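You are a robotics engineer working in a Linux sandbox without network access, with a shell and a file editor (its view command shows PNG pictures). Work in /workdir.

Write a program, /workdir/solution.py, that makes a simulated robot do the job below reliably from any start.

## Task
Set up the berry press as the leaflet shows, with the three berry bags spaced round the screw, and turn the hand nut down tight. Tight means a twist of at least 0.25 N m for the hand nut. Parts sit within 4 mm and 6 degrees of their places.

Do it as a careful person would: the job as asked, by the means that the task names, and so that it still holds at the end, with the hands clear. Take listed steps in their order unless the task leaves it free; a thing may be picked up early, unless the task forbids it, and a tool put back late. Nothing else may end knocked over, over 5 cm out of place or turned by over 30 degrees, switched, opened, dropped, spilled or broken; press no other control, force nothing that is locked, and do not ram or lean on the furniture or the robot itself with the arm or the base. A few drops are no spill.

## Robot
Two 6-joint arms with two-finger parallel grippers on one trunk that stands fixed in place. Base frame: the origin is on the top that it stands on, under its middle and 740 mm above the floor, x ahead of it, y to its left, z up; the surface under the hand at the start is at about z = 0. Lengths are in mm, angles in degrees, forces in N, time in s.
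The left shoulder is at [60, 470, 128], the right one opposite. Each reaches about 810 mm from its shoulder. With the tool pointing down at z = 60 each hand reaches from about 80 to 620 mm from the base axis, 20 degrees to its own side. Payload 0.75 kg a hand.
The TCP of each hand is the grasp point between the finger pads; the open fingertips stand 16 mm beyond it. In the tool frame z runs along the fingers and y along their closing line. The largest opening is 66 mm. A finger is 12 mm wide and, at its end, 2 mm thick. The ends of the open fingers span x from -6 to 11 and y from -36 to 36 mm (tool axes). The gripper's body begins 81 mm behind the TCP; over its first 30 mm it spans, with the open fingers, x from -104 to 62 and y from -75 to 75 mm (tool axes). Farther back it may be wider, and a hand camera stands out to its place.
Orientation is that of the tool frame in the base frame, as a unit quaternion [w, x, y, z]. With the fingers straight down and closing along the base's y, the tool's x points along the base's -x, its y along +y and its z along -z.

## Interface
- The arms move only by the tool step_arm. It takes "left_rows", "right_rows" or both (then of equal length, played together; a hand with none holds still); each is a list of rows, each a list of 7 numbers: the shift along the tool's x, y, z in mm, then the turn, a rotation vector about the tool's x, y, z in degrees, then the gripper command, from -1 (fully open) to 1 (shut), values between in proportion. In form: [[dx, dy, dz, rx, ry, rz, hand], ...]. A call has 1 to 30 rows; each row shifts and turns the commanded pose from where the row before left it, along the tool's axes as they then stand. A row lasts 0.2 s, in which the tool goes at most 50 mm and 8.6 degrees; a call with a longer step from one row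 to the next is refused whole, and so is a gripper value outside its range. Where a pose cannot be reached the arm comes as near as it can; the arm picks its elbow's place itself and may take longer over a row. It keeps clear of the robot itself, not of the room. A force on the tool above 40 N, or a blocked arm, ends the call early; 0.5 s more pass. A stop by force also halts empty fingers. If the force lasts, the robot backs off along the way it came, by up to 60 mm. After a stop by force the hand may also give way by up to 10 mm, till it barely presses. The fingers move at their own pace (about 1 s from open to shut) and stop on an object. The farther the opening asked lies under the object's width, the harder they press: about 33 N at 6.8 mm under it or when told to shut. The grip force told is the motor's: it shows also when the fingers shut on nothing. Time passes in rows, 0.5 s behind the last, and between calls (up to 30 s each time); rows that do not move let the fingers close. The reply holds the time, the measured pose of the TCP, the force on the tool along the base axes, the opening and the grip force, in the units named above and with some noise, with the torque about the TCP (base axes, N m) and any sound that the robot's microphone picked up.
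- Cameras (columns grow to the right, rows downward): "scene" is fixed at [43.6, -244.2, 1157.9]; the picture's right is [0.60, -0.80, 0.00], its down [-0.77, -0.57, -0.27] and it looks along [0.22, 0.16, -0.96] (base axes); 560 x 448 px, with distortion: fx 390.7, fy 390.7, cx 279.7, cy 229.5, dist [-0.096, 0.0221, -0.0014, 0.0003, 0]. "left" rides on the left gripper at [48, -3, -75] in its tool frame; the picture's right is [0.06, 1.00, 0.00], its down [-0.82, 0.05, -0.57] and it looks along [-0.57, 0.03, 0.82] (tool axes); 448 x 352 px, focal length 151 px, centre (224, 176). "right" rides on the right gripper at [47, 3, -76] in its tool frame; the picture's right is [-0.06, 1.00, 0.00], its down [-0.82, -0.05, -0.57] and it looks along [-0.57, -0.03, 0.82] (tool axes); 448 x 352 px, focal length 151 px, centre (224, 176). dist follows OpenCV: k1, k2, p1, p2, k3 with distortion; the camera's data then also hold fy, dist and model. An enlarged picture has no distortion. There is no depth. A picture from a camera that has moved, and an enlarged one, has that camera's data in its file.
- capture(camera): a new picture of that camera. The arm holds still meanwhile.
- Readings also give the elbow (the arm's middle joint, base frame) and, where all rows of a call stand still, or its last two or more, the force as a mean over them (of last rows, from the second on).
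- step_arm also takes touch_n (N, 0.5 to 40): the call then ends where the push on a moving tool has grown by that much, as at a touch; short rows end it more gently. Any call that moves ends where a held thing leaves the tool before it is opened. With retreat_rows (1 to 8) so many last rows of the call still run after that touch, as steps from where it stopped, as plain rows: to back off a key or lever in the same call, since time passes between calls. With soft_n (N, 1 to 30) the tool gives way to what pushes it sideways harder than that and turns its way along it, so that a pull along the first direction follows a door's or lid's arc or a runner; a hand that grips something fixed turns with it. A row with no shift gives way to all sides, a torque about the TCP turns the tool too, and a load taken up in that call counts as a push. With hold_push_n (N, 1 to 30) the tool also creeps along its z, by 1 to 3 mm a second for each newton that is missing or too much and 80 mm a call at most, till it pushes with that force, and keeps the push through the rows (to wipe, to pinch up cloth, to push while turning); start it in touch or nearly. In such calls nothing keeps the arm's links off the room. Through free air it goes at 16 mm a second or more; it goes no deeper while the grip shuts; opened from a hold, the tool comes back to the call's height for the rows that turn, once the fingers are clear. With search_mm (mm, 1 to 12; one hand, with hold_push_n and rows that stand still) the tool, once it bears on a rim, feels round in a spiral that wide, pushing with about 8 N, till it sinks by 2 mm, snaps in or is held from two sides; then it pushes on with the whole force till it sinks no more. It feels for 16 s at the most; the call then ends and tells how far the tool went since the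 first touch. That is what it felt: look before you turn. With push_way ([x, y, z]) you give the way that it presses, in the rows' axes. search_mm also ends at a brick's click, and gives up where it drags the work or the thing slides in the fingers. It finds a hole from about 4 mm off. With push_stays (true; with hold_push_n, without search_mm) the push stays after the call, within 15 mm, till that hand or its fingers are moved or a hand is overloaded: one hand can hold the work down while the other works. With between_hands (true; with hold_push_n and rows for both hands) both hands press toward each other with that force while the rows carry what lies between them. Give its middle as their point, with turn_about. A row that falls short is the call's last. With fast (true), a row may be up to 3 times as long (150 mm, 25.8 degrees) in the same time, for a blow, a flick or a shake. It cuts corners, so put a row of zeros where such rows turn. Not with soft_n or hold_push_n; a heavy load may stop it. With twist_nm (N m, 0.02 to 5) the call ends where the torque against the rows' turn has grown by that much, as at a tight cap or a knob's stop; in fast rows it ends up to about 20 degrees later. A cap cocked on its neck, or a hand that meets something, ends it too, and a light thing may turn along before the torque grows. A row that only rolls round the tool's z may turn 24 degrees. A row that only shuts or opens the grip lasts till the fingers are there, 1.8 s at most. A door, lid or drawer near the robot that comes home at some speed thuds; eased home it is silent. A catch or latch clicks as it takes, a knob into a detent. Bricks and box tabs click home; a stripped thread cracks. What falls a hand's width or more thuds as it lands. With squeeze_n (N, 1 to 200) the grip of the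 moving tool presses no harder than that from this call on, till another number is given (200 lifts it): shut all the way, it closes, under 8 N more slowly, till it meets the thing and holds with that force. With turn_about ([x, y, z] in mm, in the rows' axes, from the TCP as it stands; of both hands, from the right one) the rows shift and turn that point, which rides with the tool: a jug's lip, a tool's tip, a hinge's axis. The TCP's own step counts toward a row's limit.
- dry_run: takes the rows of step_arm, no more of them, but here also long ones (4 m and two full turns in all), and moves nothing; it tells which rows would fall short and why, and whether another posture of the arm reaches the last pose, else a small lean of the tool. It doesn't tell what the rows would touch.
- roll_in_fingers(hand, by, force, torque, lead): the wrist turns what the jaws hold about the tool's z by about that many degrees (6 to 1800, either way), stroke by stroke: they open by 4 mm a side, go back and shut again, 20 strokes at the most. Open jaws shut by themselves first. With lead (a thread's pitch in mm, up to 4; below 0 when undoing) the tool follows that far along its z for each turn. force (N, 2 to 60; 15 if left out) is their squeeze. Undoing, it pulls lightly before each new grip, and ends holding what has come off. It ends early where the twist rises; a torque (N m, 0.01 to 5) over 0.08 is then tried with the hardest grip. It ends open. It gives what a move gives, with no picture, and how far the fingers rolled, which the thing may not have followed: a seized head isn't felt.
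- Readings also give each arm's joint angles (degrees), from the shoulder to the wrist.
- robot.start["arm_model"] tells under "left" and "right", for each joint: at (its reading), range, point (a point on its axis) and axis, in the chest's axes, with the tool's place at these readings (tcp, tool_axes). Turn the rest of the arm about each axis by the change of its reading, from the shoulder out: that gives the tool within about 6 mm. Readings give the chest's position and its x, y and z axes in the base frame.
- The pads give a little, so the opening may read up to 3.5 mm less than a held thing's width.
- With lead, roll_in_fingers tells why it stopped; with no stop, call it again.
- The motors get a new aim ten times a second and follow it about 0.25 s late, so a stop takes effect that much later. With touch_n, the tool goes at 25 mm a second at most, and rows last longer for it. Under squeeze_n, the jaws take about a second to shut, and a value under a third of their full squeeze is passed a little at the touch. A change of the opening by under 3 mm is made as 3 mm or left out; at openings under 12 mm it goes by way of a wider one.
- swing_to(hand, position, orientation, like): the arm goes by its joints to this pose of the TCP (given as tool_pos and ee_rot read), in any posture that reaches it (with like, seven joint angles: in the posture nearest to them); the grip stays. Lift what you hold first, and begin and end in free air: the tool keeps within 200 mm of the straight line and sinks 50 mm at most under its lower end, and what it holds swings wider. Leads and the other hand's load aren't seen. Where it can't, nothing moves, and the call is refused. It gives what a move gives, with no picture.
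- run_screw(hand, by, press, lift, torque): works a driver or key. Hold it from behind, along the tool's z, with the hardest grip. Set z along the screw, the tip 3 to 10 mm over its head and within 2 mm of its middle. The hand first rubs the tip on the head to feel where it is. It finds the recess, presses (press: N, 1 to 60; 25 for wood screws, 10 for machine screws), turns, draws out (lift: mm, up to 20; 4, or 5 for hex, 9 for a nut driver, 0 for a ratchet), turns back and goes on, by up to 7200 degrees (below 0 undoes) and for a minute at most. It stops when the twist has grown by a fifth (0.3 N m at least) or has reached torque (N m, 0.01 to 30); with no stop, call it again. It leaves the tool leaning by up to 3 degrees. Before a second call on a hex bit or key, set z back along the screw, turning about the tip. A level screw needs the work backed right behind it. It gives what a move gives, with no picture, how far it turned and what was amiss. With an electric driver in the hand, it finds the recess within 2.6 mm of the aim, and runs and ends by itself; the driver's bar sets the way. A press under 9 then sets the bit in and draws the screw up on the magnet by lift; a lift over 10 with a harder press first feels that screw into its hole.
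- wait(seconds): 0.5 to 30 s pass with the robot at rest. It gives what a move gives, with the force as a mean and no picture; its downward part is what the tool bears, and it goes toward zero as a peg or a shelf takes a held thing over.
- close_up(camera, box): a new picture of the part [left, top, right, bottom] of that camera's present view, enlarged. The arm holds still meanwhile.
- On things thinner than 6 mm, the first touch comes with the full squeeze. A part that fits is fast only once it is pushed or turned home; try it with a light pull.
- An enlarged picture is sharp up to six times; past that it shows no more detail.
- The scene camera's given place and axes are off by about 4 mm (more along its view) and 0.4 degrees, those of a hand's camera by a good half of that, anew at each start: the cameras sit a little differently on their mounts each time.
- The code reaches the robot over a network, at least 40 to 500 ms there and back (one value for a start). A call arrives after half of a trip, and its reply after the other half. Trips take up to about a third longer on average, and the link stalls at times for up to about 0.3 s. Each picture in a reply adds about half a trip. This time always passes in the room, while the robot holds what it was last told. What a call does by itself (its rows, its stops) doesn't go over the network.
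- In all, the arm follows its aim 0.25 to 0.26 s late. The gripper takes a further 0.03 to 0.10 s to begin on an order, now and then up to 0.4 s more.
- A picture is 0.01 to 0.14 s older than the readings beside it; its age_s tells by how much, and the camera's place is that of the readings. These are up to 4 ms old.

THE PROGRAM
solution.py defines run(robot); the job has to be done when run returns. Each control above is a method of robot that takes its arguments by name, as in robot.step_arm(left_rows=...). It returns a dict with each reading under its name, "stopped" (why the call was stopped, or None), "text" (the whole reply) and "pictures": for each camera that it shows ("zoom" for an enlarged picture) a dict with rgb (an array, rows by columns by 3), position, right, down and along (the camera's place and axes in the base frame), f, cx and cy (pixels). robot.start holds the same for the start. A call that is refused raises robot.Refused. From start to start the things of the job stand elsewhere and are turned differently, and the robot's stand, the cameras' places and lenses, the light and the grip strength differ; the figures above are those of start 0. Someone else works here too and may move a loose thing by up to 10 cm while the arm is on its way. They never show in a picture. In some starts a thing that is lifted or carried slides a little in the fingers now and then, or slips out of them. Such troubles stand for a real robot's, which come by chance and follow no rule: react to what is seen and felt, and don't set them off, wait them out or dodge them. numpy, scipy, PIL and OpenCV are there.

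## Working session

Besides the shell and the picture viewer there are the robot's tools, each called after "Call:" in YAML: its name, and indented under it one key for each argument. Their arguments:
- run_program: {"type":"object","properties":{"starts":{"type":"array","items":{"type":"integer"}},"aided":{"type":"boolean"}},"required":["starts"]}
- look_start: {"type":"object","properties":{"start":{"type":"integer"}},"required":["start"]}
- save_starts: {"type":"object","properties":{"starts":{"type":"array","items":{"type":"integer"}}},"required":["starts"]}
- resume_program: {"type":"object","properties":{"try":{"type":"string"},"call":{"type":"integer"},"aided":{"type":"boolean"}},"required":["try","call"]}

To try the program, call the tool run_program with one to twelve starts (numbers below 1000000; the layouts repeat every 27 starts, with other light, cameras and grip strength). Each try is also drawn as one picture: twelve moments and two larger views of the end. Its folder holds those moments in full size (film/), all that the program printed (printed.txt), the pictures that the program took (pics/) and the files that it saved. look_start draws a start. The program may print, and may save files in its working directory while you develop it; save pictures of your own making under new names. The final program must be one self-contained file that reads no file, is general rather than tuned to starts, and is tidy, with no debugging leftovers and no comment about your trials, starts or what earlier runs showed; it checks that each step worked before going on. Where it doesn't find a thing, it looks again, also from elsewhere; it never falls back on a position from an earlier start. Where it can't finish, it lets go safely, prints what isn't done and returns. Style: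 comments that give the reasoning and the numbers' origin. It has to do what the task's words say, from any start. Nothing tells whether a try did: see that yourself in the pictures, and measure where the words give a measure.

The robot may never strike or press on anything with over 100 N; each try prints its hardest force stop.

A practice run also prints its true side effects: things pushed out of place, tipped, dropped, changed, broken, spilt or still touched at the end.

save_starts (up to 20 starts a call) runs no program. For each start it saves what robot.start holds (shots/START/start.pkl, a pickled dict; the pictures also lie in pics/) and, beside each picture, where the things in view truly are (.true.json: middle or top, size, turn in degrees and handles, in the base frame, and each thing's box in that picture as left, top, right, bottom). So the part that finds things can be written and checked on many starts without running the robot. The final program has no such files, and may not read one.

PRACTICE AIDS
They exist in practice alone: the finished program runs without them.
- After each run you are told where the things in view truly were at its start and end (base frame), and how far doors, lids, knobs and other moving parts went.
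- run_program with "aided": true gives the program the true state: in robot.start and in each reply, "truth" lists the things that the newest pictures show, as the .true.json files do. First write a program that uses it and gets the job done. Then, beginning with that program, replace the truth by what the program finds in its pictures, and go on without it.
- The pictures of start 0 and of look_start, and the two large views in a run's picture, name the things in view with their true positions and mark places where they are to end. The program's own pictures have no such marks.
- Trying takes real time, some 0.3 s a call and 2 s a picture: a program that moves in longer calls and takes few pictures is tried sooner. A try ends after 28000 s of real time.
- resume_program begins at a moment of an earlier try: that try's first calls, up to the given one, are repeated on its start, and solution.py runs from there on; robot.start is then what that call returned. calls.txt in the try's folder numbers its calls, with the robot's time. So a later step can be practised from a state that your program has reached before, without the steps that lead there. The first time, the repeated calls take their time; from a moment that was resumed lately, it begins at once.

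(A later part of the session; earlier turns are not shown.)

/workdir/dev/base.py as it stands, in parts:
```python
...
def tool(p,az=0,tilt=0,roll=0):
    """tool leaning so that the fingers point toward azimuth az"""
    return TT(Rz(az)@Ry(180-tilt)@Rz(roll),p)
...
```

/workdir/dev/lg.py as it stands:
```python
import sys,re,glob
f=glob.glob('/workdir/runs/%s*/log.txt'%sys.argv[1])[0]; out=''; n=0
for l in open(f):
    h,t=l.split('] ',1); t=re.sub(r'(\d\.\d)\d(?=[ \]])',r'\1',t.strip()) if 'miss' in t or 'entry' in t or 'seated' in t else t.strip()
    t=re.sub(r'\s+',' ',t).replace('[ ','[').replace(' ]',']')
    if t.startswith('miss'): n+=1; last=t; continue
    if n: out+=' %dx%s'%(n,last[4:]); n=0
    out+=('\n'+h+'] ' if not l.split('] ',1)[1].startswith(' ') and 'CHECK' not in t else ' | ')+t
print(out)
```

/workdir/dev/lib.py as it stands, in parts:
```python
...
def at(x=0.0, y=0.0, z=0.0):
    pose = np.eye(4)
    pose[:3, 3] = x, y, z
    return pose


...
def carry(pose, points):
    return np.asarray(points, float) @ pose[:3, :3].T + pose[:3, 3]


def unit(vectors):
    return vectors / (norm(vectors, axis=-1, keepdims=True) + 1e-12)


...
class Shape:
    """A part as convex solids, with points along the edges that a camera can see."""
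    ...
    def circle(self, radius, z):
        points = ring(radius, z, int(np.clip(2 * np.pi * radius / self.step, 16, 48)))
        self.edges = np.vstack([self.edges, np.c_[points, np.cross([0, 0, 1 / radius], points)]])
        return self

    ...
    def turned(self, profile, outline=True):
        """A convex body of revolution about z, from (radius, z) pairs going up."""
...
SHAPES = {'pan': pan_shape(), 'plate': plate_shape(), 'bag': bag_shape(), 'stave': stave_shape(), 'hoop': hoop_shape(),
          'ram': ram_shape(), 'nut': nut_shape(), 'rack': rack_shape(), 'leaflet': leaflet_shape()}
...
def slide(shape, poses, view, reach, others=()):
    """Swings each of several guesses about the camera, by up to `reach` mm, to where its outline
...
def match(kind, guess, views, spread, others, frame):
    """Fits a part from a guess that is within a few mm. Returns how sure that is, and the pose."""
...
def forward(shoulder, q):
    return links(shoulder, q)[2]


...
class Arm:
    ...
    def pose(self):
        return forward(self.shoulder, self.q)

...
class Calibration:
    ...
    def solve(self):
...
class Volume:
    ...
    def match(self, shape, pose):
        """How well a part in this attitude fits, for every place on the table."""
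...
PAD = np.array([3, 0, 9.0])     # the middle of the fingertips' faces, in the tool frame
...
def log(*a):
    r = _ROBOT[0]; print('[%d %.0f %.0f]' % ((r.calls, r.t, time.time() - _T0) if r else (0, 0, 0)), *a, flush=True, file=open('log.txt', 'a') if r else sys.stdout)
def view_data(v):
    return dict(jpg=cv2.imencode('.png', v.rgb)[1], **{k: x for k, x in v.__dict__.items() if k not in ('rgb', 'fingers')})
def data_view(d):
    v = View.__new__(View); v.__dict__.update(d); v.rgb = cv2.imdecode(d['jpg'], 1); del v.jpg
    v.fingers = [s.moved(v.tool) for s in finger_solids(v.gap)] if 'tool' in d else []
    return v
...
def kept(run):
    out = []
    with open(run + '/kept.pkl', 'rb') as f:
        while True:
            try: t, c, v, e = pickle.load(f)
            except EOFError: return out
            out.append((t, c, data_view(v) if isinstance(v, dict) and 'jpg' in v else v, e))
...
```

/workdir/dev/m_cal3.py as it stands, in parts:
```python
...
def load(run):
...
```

View /workdir/m1.png

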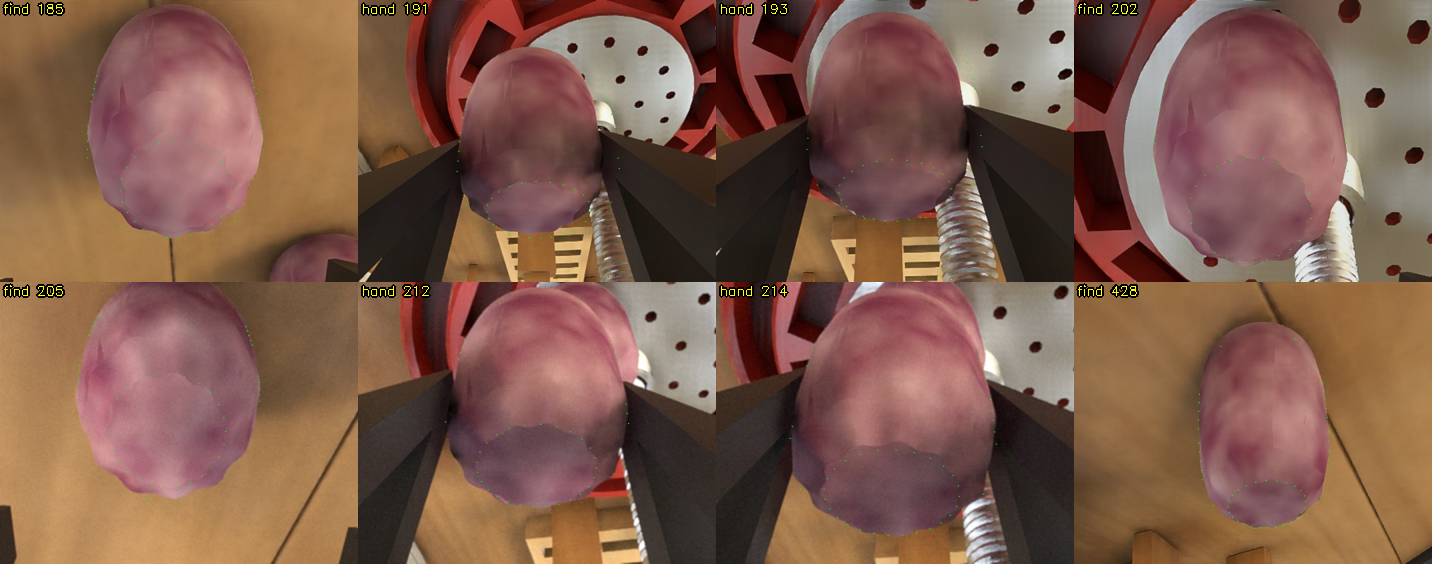

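```bash
cd /workdir/dev; cat > t_bagset.py <<'EOF'
from lib import *
import glob,re
S=[]
for run in sorted(glob.glob('../runs/039_*')+glob.glob('../runs/040_*')):
    T={}
    for l in open(run+'/log.txt'):
        m=re.match(r'\[(\d+) .*(found|in hand) .*T\[([-\d ]+)\]( tilt (\d+))?',l)
        if m: T[int(m[1])]=np.array(m[3].split(),float),int(m[5] or 0)
    K=[k for k in kept(run) if k[0] in('find','hand') and k[1] in T]
    P=[(carry(e[1],SHAPES[e[0]].middle),T[c][0]) for t,c,v,e in K if e[0] in('stave','plate') and norm(T[c][0])<9]
    A=np.array([[[1,0,-p[1]],[0,1,p[0]]] for p,_ in P]).reshape(-1,3); b=np.array([d[:2] for _,d in P]).ravel()
    x=np.linalg.solve(A.T@A+np.diag([0,0,3000.]),A.T@b)
    for t,c,v,e in K:
        if e[0]!='bag' or T[c][1]>5 or norm(T[c][0])>14: continue
        m=carry(e[1],SHAPES['bag'].middle); true=m+T[c][0]-[x[0]-m[1]*x[2],x[1]+m[0]*x[2],-0.5]
        S.append((run[-10:],t,c,view_data(v),e,true))
    print(run,x,np.abs(A@x-b).mean())
pickle.dump(S,open('bags.pkl','wb')); print(len(S))
EOF
python3 t_bagset.py; cat > t_bag2.py <<'EOF'
from lib import *
import lib
from scipy.interpolate import PchipInterpolator
S=[(r,t,c,data_view(v),e,true) for r,t,c,v,e,true in pickle.load(open('bags.pkl','rb'))]
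def model(shrink,step,top=True):
    profile=np.array([(14.5,0),(18.5,3),(21.2,8),(21.8,25),(20.6,42),(17.5,47),(12.6,50.)])
    sh=Shape(3).turned(profile-[shrink,0],outline=not step)
    if top: sh.circle(12.6,49.5)
    if step:
        L=np.r_[0,np.cumsum(norm(np.diff(profile,axis=0),axis=1))]; cu=PchipInterpolator(L,profile-[shrink,0]); al=np.arange(.5,L[-1],step)
        sh.flanks=np.c_[cu(al),unit(cu(al,1)[:,::-1]*[1,-1])]
    return sh
def test(name,sh,zs,hs,tags=('find','hand')):
    SHAPES['bag']=sh; rng=np.random.default_rng(0); E={'find':[],'hand':[]}
    for r,t,c,v,e,true in S:
        if t not in tags: continue
        tp=at(*true-carry(e[1],sh.middle))@e[1]
        if t=='find':
            g=at(*rng.normal(0,2.5,2),rng.normal(0,.7))@at(*tp[:3,3]); gs=[g]; eye=v.pose[:3,3]; mid=carry(g,sh.middle)
            for sw in slide(sh,gs,v,14):
                ray=carry(sw,sh.middle)-eye; gs.append(at(*eye+ray*(mid[2]-eye[2])/ray[2]-mid)@g)
            s,p=max((match('bag',g,[v],[4,4,zs,.4,.4,5],(),at(*carry(g,sh.middle))) for g in gs),key=lambda p:p[0])
        else:
            pad=v.tool@at(*PAD); s,p=match('bag',at(*pad[:3,:3]@(rng.normal(0,1.5,3)*[1,.3,1]))@tp,[v],[hs,.7,hs,1,1,1],(),pad)
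        E[t].append(np.r_[carry(p,sh.middle)-true,s])
    out=name
    for t in tags:
        e=np.array(E[t]); h=norm(e[:,:2],axis=1); out+=' | %s xy %.1f %.1f %.1f z %.1f±%.1f s %.2f'%(t,np.median(h),np.percentile(h,90),h.max(),e[:,2].mean(),e[:,2].std(),e[:,3].min())
    print(out,flush=True)
if __name__=='__main__':
    test('old',model(0,0),2.5,3); test('old z1',model(0,0),.3,1)
    for sh in (0,.5,1):
        for st in (1.2,2.5): test('sh %.1f st %.1f'%(sh,st),model(sh,st),.3,1)
    test('notop',model(.5,1.2,False),.3,1)
EOF
python3 t_bag2.py
```

```text
../runs/039_start1 [-1.9   0.53 -0.01] 0.5006637346560041
../runs/039_start3 [ 0.62 -0.65  0.  ] 0.5684346900646843
../runs/039_start4 [ 3.89 -1.36  0.  ] 0.42441013129716904
../runs/039_start7 [ 1.87 -1.31 -0.  ] 0.5640786974248909
../runs/040_start11 [4.22 1.48 0.01] 0.656616320164056
../runs/040_start12 [-0.13 -0.27  0.  ] 0.5581424928372098
../runs/040_start13 [4.06 1.75 0.  ] 0.2781798916382715
../runs/040_start18 [ 0.11 -0.14  0.01] 0.5150969082014791
../runs/040_start2 [-0.66 -0.95  0.  ] 0.5099096717672029
../runs/040_start8 [ 3.54 -1.99  0.  ] 0.5447391508364888
128
old | find xy 0.8 1.6 3.2 z 0.6±1.3 s 0.75 | hand xy 0.7 1.5 5.5 z 0.4±1.2 s 0.67
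old z1 | find xy 0.8 1.7 3.0 z 0.1±0.6 s 0.72 | hand xy 0.7 1.3 4.3 z 0.3±1.1 s 0.71
sh 0.0 st 1.2 | find xy 0.8 1.7 3.0 z -0.1±0.6 s 0.65 | hand xy 0.8 1.5 5.4 z -0.3±1.3 s 0.70
sh 0.0 st 2.5 | find xy 0.9 1.8 3.8 z 0.0±0.6 s 0.64 | hand xy 0.8 1.4 5.4 z 0.1±1.2 s 0.68
sh 0.5 st 1.2 | find xy 1.0 1.9 3.1 z 0.1±0.5 s 0.81 | hand xy 1.0 1.7 6.6 z 0.4±1.2 s 0.71
sh 0.5 st 2.5 | find xy 0.9 1.7 4.0 z 0.1±0.6 s 0.72 | hand xy 0.9 1.7 6.5 z 0.6±1.2 s 0.71
sh 1.0 st 1.2 | find xy 1.3 2.3 3.5 z 0.2±0.6 s 0.73 | hand xy 2.3 2.8 3.1 z 1.2±1.1 s 0.75
sh 1.0 st 2.5 | find xy 1.1 2.0 9.9 z 0.1±0.6 s 0.52 | hand xy 2.2 2.8 3.1 z 1.2±1.2 s 0.68
notop | find xy 1.3 2.2 3.5 z 0.0±0.6 s 0.72 | hand xy 1.1 1.7 6.9 z -0.1±1.2 s 0.76
```

```bash
cd /workdir; python3 dev/lg.py 040_start11 | tail -6 | cut -c1-700; grep -h "things" runs/040_start11/log.txt | grep -o "bag \[[^]]*\]" | tr '\n' ' '; for s in 2 11 12 18; do echo; grep -E "wrench|END" runs/040_start$s/log.txt | tr '\n' ' ' | tr -s ' '; done; echo; cat runs/039*/log.txt runs/040*/log.txt | grep entry | awk '{print $NF}' | tr -d ']' | awk '{if ($1>-4) a++; else b++} END {print a,b}'; cd dev; python3 - <<'EOF'
from lib import *
import re
D=pickle.load(open('../runs/042_start8/dry.pkl','rb'))
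d=np.array([(norm(carry(forward(at(z=128),q),[0,0,-90])-[0,0,60]),'short' in t) for s,q,c,n,t in D])
for lo in range(150,215,5): m=(d[:,0]>=lo)&(d[:,0]<lo+5); print(lo,m.sum(),int(d[m,1].sum()),end=' | ')
EOF
```

```text
[731 1026 1142] MOVE nut [345. -175. 13.] right ([0, 0, 17], 0, 28) 0 4.1 False | found 0.90 [-0.4 0.17 -1.1 0. 0.02 0.18] 1x [-0.2 0.4 0.1] | gap 57.2 32.5 [0.13 0.59 -0.26] | in hand 0.85 [0.55 1. -1.49 0.12 0.27 0.3] | in hand 0.84 [0.03 0. -0.05 0.02 -0.03 0.02] | pan 0.00 0 [0. 0. 0.] 2x [-0.1 -0.1 7.8] | entry [0.0 0.4 -0.7]
[747 1049 1170] MISHAP the right arm was stopped: stopped in row 3 (right hand): the force on the tool passed its limit at 40 N (the readings are from after the stop); the commanded pose is now the measured one
[852 1138 1275] survey 3 of 3 []
[852 1138 1276] things leaflet [634. 100. 129.] rack [368. 266. 13.] nut [131. -230. 13.]
[852 1138 1276] MOVE nut [131. -230. 13.] right ([0, 0, 17], 0, 28) 0 4.2 False | found 0.91 [-0.84 -0.02 -0.97 0.01 0.04 -0.5] 2x [0.8 -0.7 0.6] | gap 57.4 33.1 [0.91 -0.83 0.38] | in hand 0.87 [2.69 1.02 6.06 -0.28 -3.29 -0.27] | in hand 0.86 [-0.06 -0.01 0.01 -0.04 0.13 0.03] | pan 0.00 0 [0. 0. 0.] 3x [-0.3 -0.2 6.4] | entry [-1.7 -0.1 -2.8] | seated [-1.8 -0.0 -0.1] | found 0.92 [0.26 1.01 -0.3 0.01 0.13 0.41] | CHECKPOINT 17 874 | found 0.87 [0.22 -0.82 -0.33 0.04 0.09 0.48] 1x [0.5 -0.1 -2.0] | gap 57.2 32.5 [-0.68 0.11 -2.78] | found 0.86 [0.28 -0.79 -0.14 0.16 -0.32 -0.93] | gap 57.4 33.2 [-0.26 -0.51 1.24] | found 0.90 [0.01 -0.56 -0.08 0.09 0.01 -2.15] | gap 57.9 33.0 [-0.38 -0.45
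[1007 1496 1943] END True 3
bag [254. 139.  25.] bag [264. 343.  25.] bag [125.  71.  25.] bag [258. 145.  25.] bag [195. 335.  26.] 
[726 1375 1848] wrench 0.29 57.4 [727 1377 1852] wrench 0.28 57.4 [728 1378 1857] wrench 0.36 57.4 [729 1380 1861] wrench 0.39 57.4 [730 1381 1866] wrench 0.51 57.4 [737 1393 1876] END True 1 
[996 1480 1915] wrench 0.30 57.6 [997 1481 1920] wrench 0.34 57.4 [998 1482 1925] wrench 0.38 57.4 [999 1484 1930] wrench 0.41 57.4 [1000 1485 1934] wrench 0.48 57.4 [1007 1496 1943] END True 3 
[747 1455 1825] wrench -0.08 57.4 [748 1457 1830] wrench 0.47 57.4 [755 1468 1839] END True 0 
[770 1353 1775] wrench 0.35 57.6 [771 1355 1779] wrench 0.47 57.6 [778 1366 1787] END True 1 
31 125
150 4 4 | 155 3 3 | 160 7 6 | 165 12 9 | 170 7 6 | 175 18 9 | 180 13 8 | 185 27 11 | 190 17 4 | 195 19 3 | 200 17 0 | 205 22 1 | 210 17 0 | 
```

```bash
cd /workdir; ls; wc -l src/*.py; cat build.sh; ls dev
```

```text
__pycache__
build.sh
dev
m1.png
m2.png
m3.png
mont.py
pics
runs
shots
showstarts.py
solution.py
src
start0
   79 src/a_base.py
  231 src/b_shapes.py
  228 src/c_vision.py
  223 src/d_arm.py
  116 src/e_world.py
  155 src/f_calib.py
  175 src/g_survey.py
  168 src/h_plan.py
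  349 src/i_job.py
 1724 total
#!/bin/bash
# build.sh final | build.sh dev/exp.py
cd /workdir
if [ "$1" = final ]; then cat src/*.py | grep -v '#DBG' > solution.py
else cat src/*.py dev/trailer.py > dev/lib.py; cat dev/lib.py $1 > solution.py; fi
python3 -m py_compile solution.py && wc -l solution.py
__pycache__
bags.pkl
base.py
cal1.pkl
cal16.pkl
cal6.pkl
geo.py
geo2.py
geo3.py
lg.py
lib.py
m_cal.py
m_cal2.py
m_cal3.py
m_cal4.py
m_cal5.py
m_cal6.py
m_cal7.py
m_cal8.py
m_cal9.py
m_creep.py
m_grip.py
m_hyst.py
m_hyst2.py
m_lag.py
m_lag2.py
m_pan.py
mis.py
mk.sh
pan_fit.pkl
pan_fit2.pkl
plot.py
show.py
showlog.py
t1.py
t2.py
t3.py
t4.py
t5.py
t6.py
t7.py
t_bag.py
t_bag2.py
t_bagset.py
t_cal.py
t_dry.py
t_dry2.py
t_hand.py
t_hoop.py
t_hoop2.py
t_hoop3.py
t_k.py
t_l2.py
t_pan.py
t_plan.py
t_route.py
t_sur.py
trailer.py
vis0.py
x_cal.py
x_dry.py
x_ins.py
x_leaf.py
x_none.py
x_nut.py
x_servo.py
x_shapes.py
x_survey.py
x_tmp.py
```

```bash
cd /workdir; cat src/a_base.py src/d_arm.py
```

```text
"""Sets up the berry press: drain plate, three bags, ten staves, hoop, ram and hand nut.

Lengths are in mm and angles in degrees; a pose is a 4 x 4 matrix in the base frame.
"""
import copy
import itertools

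import cv2
import numpy as np
from numpy.linalg import inv, norm
from scipy.optimize import least_squares
from scipy.spatial import ConvexHull
from scipy.spatial.transform import Rotation

DEG = np.pi / 180


class Trouble(Exception):
    """A step did not work out; its text says what was seen or felt."""


# ---------------------------------------------------------------- poses

def at(x=0.0, y=0.0, z=0.0):
    pose = np.eye(4)
    pose[:3, 3] = x, y, z
    return pose


def _turn(i, j, angle):
    pose = np.eye(4)
    pose[i, i] = pose[j, j] = np.cos(angle * DEG)
    pose[j, i] = np.sin(angle * DEG)
    pose[i, j] = -pose[j, i]
    return pose


def rx(angle):
    return _turn(1, 2, angle)


def ry(angle):
    return _turn(2, 0, angle)


def rz(angle):
    return _turn(0, 1, angle)


def from_step(step):
    """The pose that a shift and a rotation vector (six numbers) lead to."""
    pose = at(*step[:3])
    pose[:3, :3] = cv2.Rodrigues(np.asarray(step[3:], float) * DEG)[0]
    return pose


def to_step(pose):
    return np.r_[pose[:3, 3], Rotation.from_matrix(pose[:3, :3]).as_rotvec() / DEG]


def carry(pose, points):
    return np.asarray(points, float) @ pose[:3, :3].T + pose[:3, 3]


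def unit(vectors):
    return vectors / (norm(vectors, axis=-1, keepdims=True) + 1e-12)


def bearing(vector):
    return np.arctan2(vector[1], vector[0]) / DEG


def lean(pose):
    """The angle between a pose's z axis and the vertical."""
    return np.arccos(np.clip(pose[2, 2], -1, 1)) / DEG


def wrap(angle, period=360):
    return (angle + period / 2) % period - period / 2


# ---------------------------------------------------------------- the arms

# The links and ranges are those of robot.start["arm_model"], without its fixed third joint.
SHOULDER = {'left': at(60, 470, 128), 'right': at(60, -470, 128)}
OTHER = {'left': 'right', 'right': 'left'}
ELBOW, FOREARM, HAND = (59.55, 0, 300), 300, 199.7
# Kept well inside the ranges, and off the stretched elbow and the straight wrist.
LOWEST = np.array([-130, -95, 24, -160, 14, -167])
HIGHEST = np.array([130, 63, 165, 160, 119, 167])
PARKED = np.array([0, -50, 112, 0, 95, 0.0])     # folded up over its own base
OPEN = 66.0
SHAKE = np.array([0.4, 0, -1.0, 0.5, 0.9, 0.5])     # just breaks each joint loose; elbow and wrist cancel


def links(shoulder, q):
    """The poses of elbow, wrist and tool."""
    elbow = shoulder @ rz(q[0]) @ ry(q[1]) @ at(*ELBOW) @ ry(q[2])
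    wrist = elbow @ at(z=FOREARM) @ rz(q[3]) @ ry(q[4])
    return elbow, wrist, wrist @ rz(q[5]) @ at(z=HAND)


def forward(shoulder, q):
    return links(shoulder, q)[2]


def inverse(shoulder, pose):
    """The joint angles for a tool pose, with the elbow up. Out of reach, the elbow is stretched."""
    pose = inv(shoulder) @ pose
    wrist = pose[:3, 3] - HAND * pose[:3, 2]
    upper, kink = norm(ELBOW), np.arctan2(ELBOW[0], ELBOW[2])
    bend = np.arccos(np.clip((wrist @ wrist - upper ** 2 - FOREARM ** 2) / (2 * upper * FOREARM), -1, 1))
    pitch = np.arctan2(norm(wrist[:2]), wrist[2]) - np.arctan2(FOREARM * np.sin(bend), upper + FOREARM * np.cos(bend))
    q = bearing(wrist), (pitch - kink) / DEG, (bend + kink) / DEG
    rest = (rz(q[0]) @ ry(q[1] + q[2]))[:3, :3].T @ pose[:3, :3]
    return np.array([*q, bearing(rest[:2, 2]), lean(rest), bearing([-rest[2, 0], rest[2, 1]])])


def allowed(q):
    """Within the ranges, with the wrist not so near the shoulder's axis that it would whirl round."""
    reach = (ry(q[1]) @ at(*ELBOW) @ ry(q[2]))[0] @ [0, 0, FOREARM, 1]
    return bool((q > LOWEST).all() and (q < HIGHEST).all() and reach > 70)


def straight(shoulder, start, goal, step=12):
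    """Joint angles along a straight move of the tool from one pose to another."""
    move = to_step(inv(start) @ goal)
    count = int(max(norm(move[:3]) / step, norm(move[3:]) / 4)) + 1
    return [inverse(shoulder, start @ from_step(move * k / count)) for k in range(count + 1)]


def slack(q):
    """How far a joint's aim must lead it to keep it going down (first row) or up in angle, as
    measured in free air. Shoulder and elbow lift the arm's weight when their angle goes down."""
    shoulder = 1.5 + 1.4 * (ry(q[1]) @ at(*ELBOW))[0, 3] / 300
    return np.array([[-0.12, -max(shoulder, 0.6), -0.7, -0.12, -0.25, -0.12], [0.12, -0.15, 0.0, 0.12, 0.25, 0.12]])


class Arm:
    """One arm with its camera. Joint angles are the true ones: readings plus calibrated offsets."""

    def __init__(self, robot, side):
        self.robot, self.side, self.reply = robot, side, robot.start
        self.wide = robot.start['pictures'][side]
        self.shoulder, self.offset = SHOULDER[side], np.zeros(6)
        self.told_mount = inv(self.told_pose()) @ camera_pose(self.wide)
        self.mount = self.told_mount
        self.opening = OPEN
        self.aim_at(self.told_pose())

    def aim_at(self, pose):
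        """Notes the commanded pose, and the joint readings that the motors aim at with it."""
        self.commanded, self.aim = pose, inverse(SHOULDER[self.side], pose)

    def told_pose(self):
        w, x, y, z = self.reply[self.side + '_ee_rot']
        pose = at(*self.reply[self.side + '_tool_pos'])
        pose[:3, :3] = Rotation.from_quat([x, y, z, w]).as_matrix()
        return pose

    @property
    def q(self):
        return inverse(SHOULDER[self.side], self.told_pose()) + self.offset

    @property
    def pose(self):
        return forward(self.shoulder, self.q)

    @property
    def gap(self):
        return self.reply[self.side + '_finger_gap']

    @property
    def twist(self):
        return self.reply[self.side + '_wrist_torque'][2]

    def look(self, point, radius):
        """An enlarged picture round a point. The joints creep, so the picture's own pose is used."""
        local = carry(inv(self.pose @ self.mount), point)
        scale = self.wide['f'] / max(local[2], 20)
        return self.look_box(zoom_box(self.wide, local[:2] * scale + [self.wide['cx'], self.wide['cy']], 1.27 * radius * scale))

    def look_at(self, thing, margin):
        """An enlarged picture of as much of a thing as the camera can see, and so many mm round it."""
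        view = View(self.wide, None)
        view.reading, view.gap = self.q - self.offset, self.gap
        points, pixels, _ = self.place_view(view).outline(thing.shape, thing.pose)
        if not len(points):
            raise Trouble(f'the {thing.kind} is out of sight')
        margins = margin * view.f / view.local(points)[:, 2:]
        low, high = (pixels - margins).min(0), (pixels + margins).max(0)
        return self.look_box(zoom_box(self.wide, (low + high) / 2, ((high - low) / view.size).max() * view.size[0] / 2))

    def look_box(self, corners):
        picture = self.robot.close_up(camera=self.side, box=corners)['pictures']['zoom']
        view = View(picture, None)
        view.reading, view.gap = inverse(SHOULDER[self.side], camera_pose(picture) @ inv(self.told_mount)), self.gap
        return self.place_view(view)

    def place_view(self, view):
        view.tool = forward(self.shoulder, view.reading + self.offset)
        view.pose = view.tool @ self.mount
        view.fingers = [solid.moved(view.tool) for solid in finger_solids(view.gap)]
        return view

    def synchronise(self):
        """Rows count from the commanded pose, which no reading tells; swing_to sets it outright."""
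        pose = self.told_pose()
        x, y, z, w = Rotation.from_matrix(pose[:3, :3]).as_quat()
        self.reply = self.robot.swing_to(hand=self.side, position=pose[:3, 3].tolist(), orientation=[w, x, y, z],
                                         like=list(self.reply[self.side + '_joint angles']))
        self.aim_at(pose)

    def send(self, aims, **options):
        """Plays joint aims, one row each, or more where a row would be too long. The robot takes rows
        to 0.1 mm and 0.01 degrees, so they are rounded here and the next row makes up for it."""
        rows, reached = [], [self.commanded]
        for start, goal in zip([self.aim] + aims, aims):
            for count in itertools.count(1):
                poses = [forward(SHOULDER[self.side], start + (goal - start) * k / count) for k in range(count + 1)]
                steps = [to_step(inv(a) @ b) for a, b in zip(poses, poses[1:])]
                if all(norm(step[:3]) < 49 and norm(step[3:]) < 8.5 for step in steps):
                    break
            for pose in poses[1:]:
                step = [round(float(value), digits) for value, digits in zip(to_step(inv(reached[-1]) @ pose), (1, 1, 1, 2, 2, 2))]
                rows.append(step + [1 - 2 * self.opening / OPEN])
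                reached.append(reached[-1] @ from_step(step))
        for first in range(0, len(rows), 30):
            self.reply = self.robot.step_arm(**{self.side + '_rows': rows[first:first + 30]}, **options)
            if self.reply['stopped']:
                self.aim_at(self.told_pose())       # a stop sets the commanded pose to the measured one
                raise Trouble(f"the {self.side} arm was stopped: {self.reply['stopped']}")
        self.commanded, self.aim = reached[-1], aims[-1]

    def follow(self, path, pace=1.0, **options):
        """Goes through a list of joint angles, starting and ending gently, with the aims leading
        each joint by its slack. Pace 1 is 200 mm or 37 degrees a second."""
        path = np.array([self.q, *path])
        dense = [path[0]]
        for a, b in zip(path, path[1:]):
            count = int(abs(b - a).max() / 4) + 1
            dense += [a + (b - a) * (k + 1) / count for k in range(count)]
        dense, poses = np.array(dense), [forward(self.shoulder, q) for q in dense]
        steps = np.array([to_step(inv(a) @ b) for a, b in zip(poses, poses[1:])])
        rows = np.max([norm(steps[:, :3], axis=1) / 40, norm(steps[:, 3:], axis=1) / 7.4, abs(np.diff(dense, axis=0)).max(1) / 9], 0)
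        way = np.r_[0, np.cumsum(rows / pace + 1e-9)]
        count = int(np.ceil(way[-1] + min(1.5, way[-1])))
        speed = np.minimum(np.minimum(np.arange(count), np.arange(count)[::-1]) * 0.35 + 0.4, 1)
        stops = np.cumsum(speed) / speed.sum() * way[-1]
        lead, last, aims = self.aim + self.offset - path[0], path[0], []
        for q in np.transpose([np.interp(stops, way, angles) for angles in dense.T]):
            down, up = slack(q)
            moves = abs(q - last) > 0.12
            lead = np.where(moves, np.where(q > last, up, down), lead)
            last = np.where(moves, q, last)
            aims.append(q + lead - self.offset)
        self.send(aims, **options)

    def line(self, *goals, pace=1.0):
        """Takes the tool through these poses in straight moves."""
        self.follow([q for a, b in zip((self.pose, *goals), goals) for q in straight(self.shoulder, a, b)[1:]], pace)

    def miss(self, goal, point):
        """How far a point that rides with the tool is from where the goal would have it."""
        return carry(self.pose, point) - carry(goal, point)

    def come_down(self, goal, point, tolerance):
        """The joints stick and slip by a millimetre or two, so small corrections only make them hunt.
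        Instead the last stretch down is repeated, with the aim shifted against the miss."""
        shift = np.zeros(3)
        self.line(goal, pace=0.4)
        for _ in range(5):
            miss = self.miss(goal, point)
            log('    miss', miss)  #DBG
            if norm(miss[:2]) < tolerance and abs(miss[2]) < 2.5:
                break
            shift -= 0.6 * miss.clip(-5, 5)
            self.line(at(*shift + [0, 0, 12]) @ goal, at(*shift) @ goal, pace=0.25)

    def dip(self, goal, point, depth):
        """Takes a point down through the place where the goal has it, to within a millimetre. A dying
        shake settles the other joints till the shoulder's arc leads there; then the shoulder alone moves."""
        mouth, shift = carry(goal, point), np.zeros(3)
        down = np.array([0, 1, 0, 0, 0, 0]) / norm((mouth - self.shoulder[:3, 3])[:2]) / DEG      # by 1 mm
        self.follow([inverse(self.shoulder, goal) - 11 * down], 0.25)
        for count in range(8):
            q = inverse(self.shoulder, at(*shift) @ goal)
            centre = q + slack(q).mean(0) - self.offset
            centre[1] = self.q[1] + slack(q)[:, 1].mean() - self.offset[1] if count == 0 else self.aim[1]
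            self.send([centre + SHAKE * share for share in (1, -0.85, 0.7, -0.55, 0.4, -0.25, 0.1, 0)])
            height = self.miss(goal, point)[2]
            ahead = (carry(forward(self.shoulder, self.q + height * down), point) - mouth)[:2]
            log('    miss', np.r_[ahead, height])  #DBG
            if norm(ahead) < 0.6 + 0.07 * count:
                break
            shift[:2] -= ahead / (count + 2)
        centre[1] = self.q[1] + slack(q)[1, 1] - self.offset[1]
        self.send([centre + down * way for way in np.linspace(0, height + depth, 5)])

    def set_opening(self, opening, squeeze=None):
        self.opening = opening
        self.send([self.aim], **({} if squeeze is None else {'squeeze_n': squeeze}))
```

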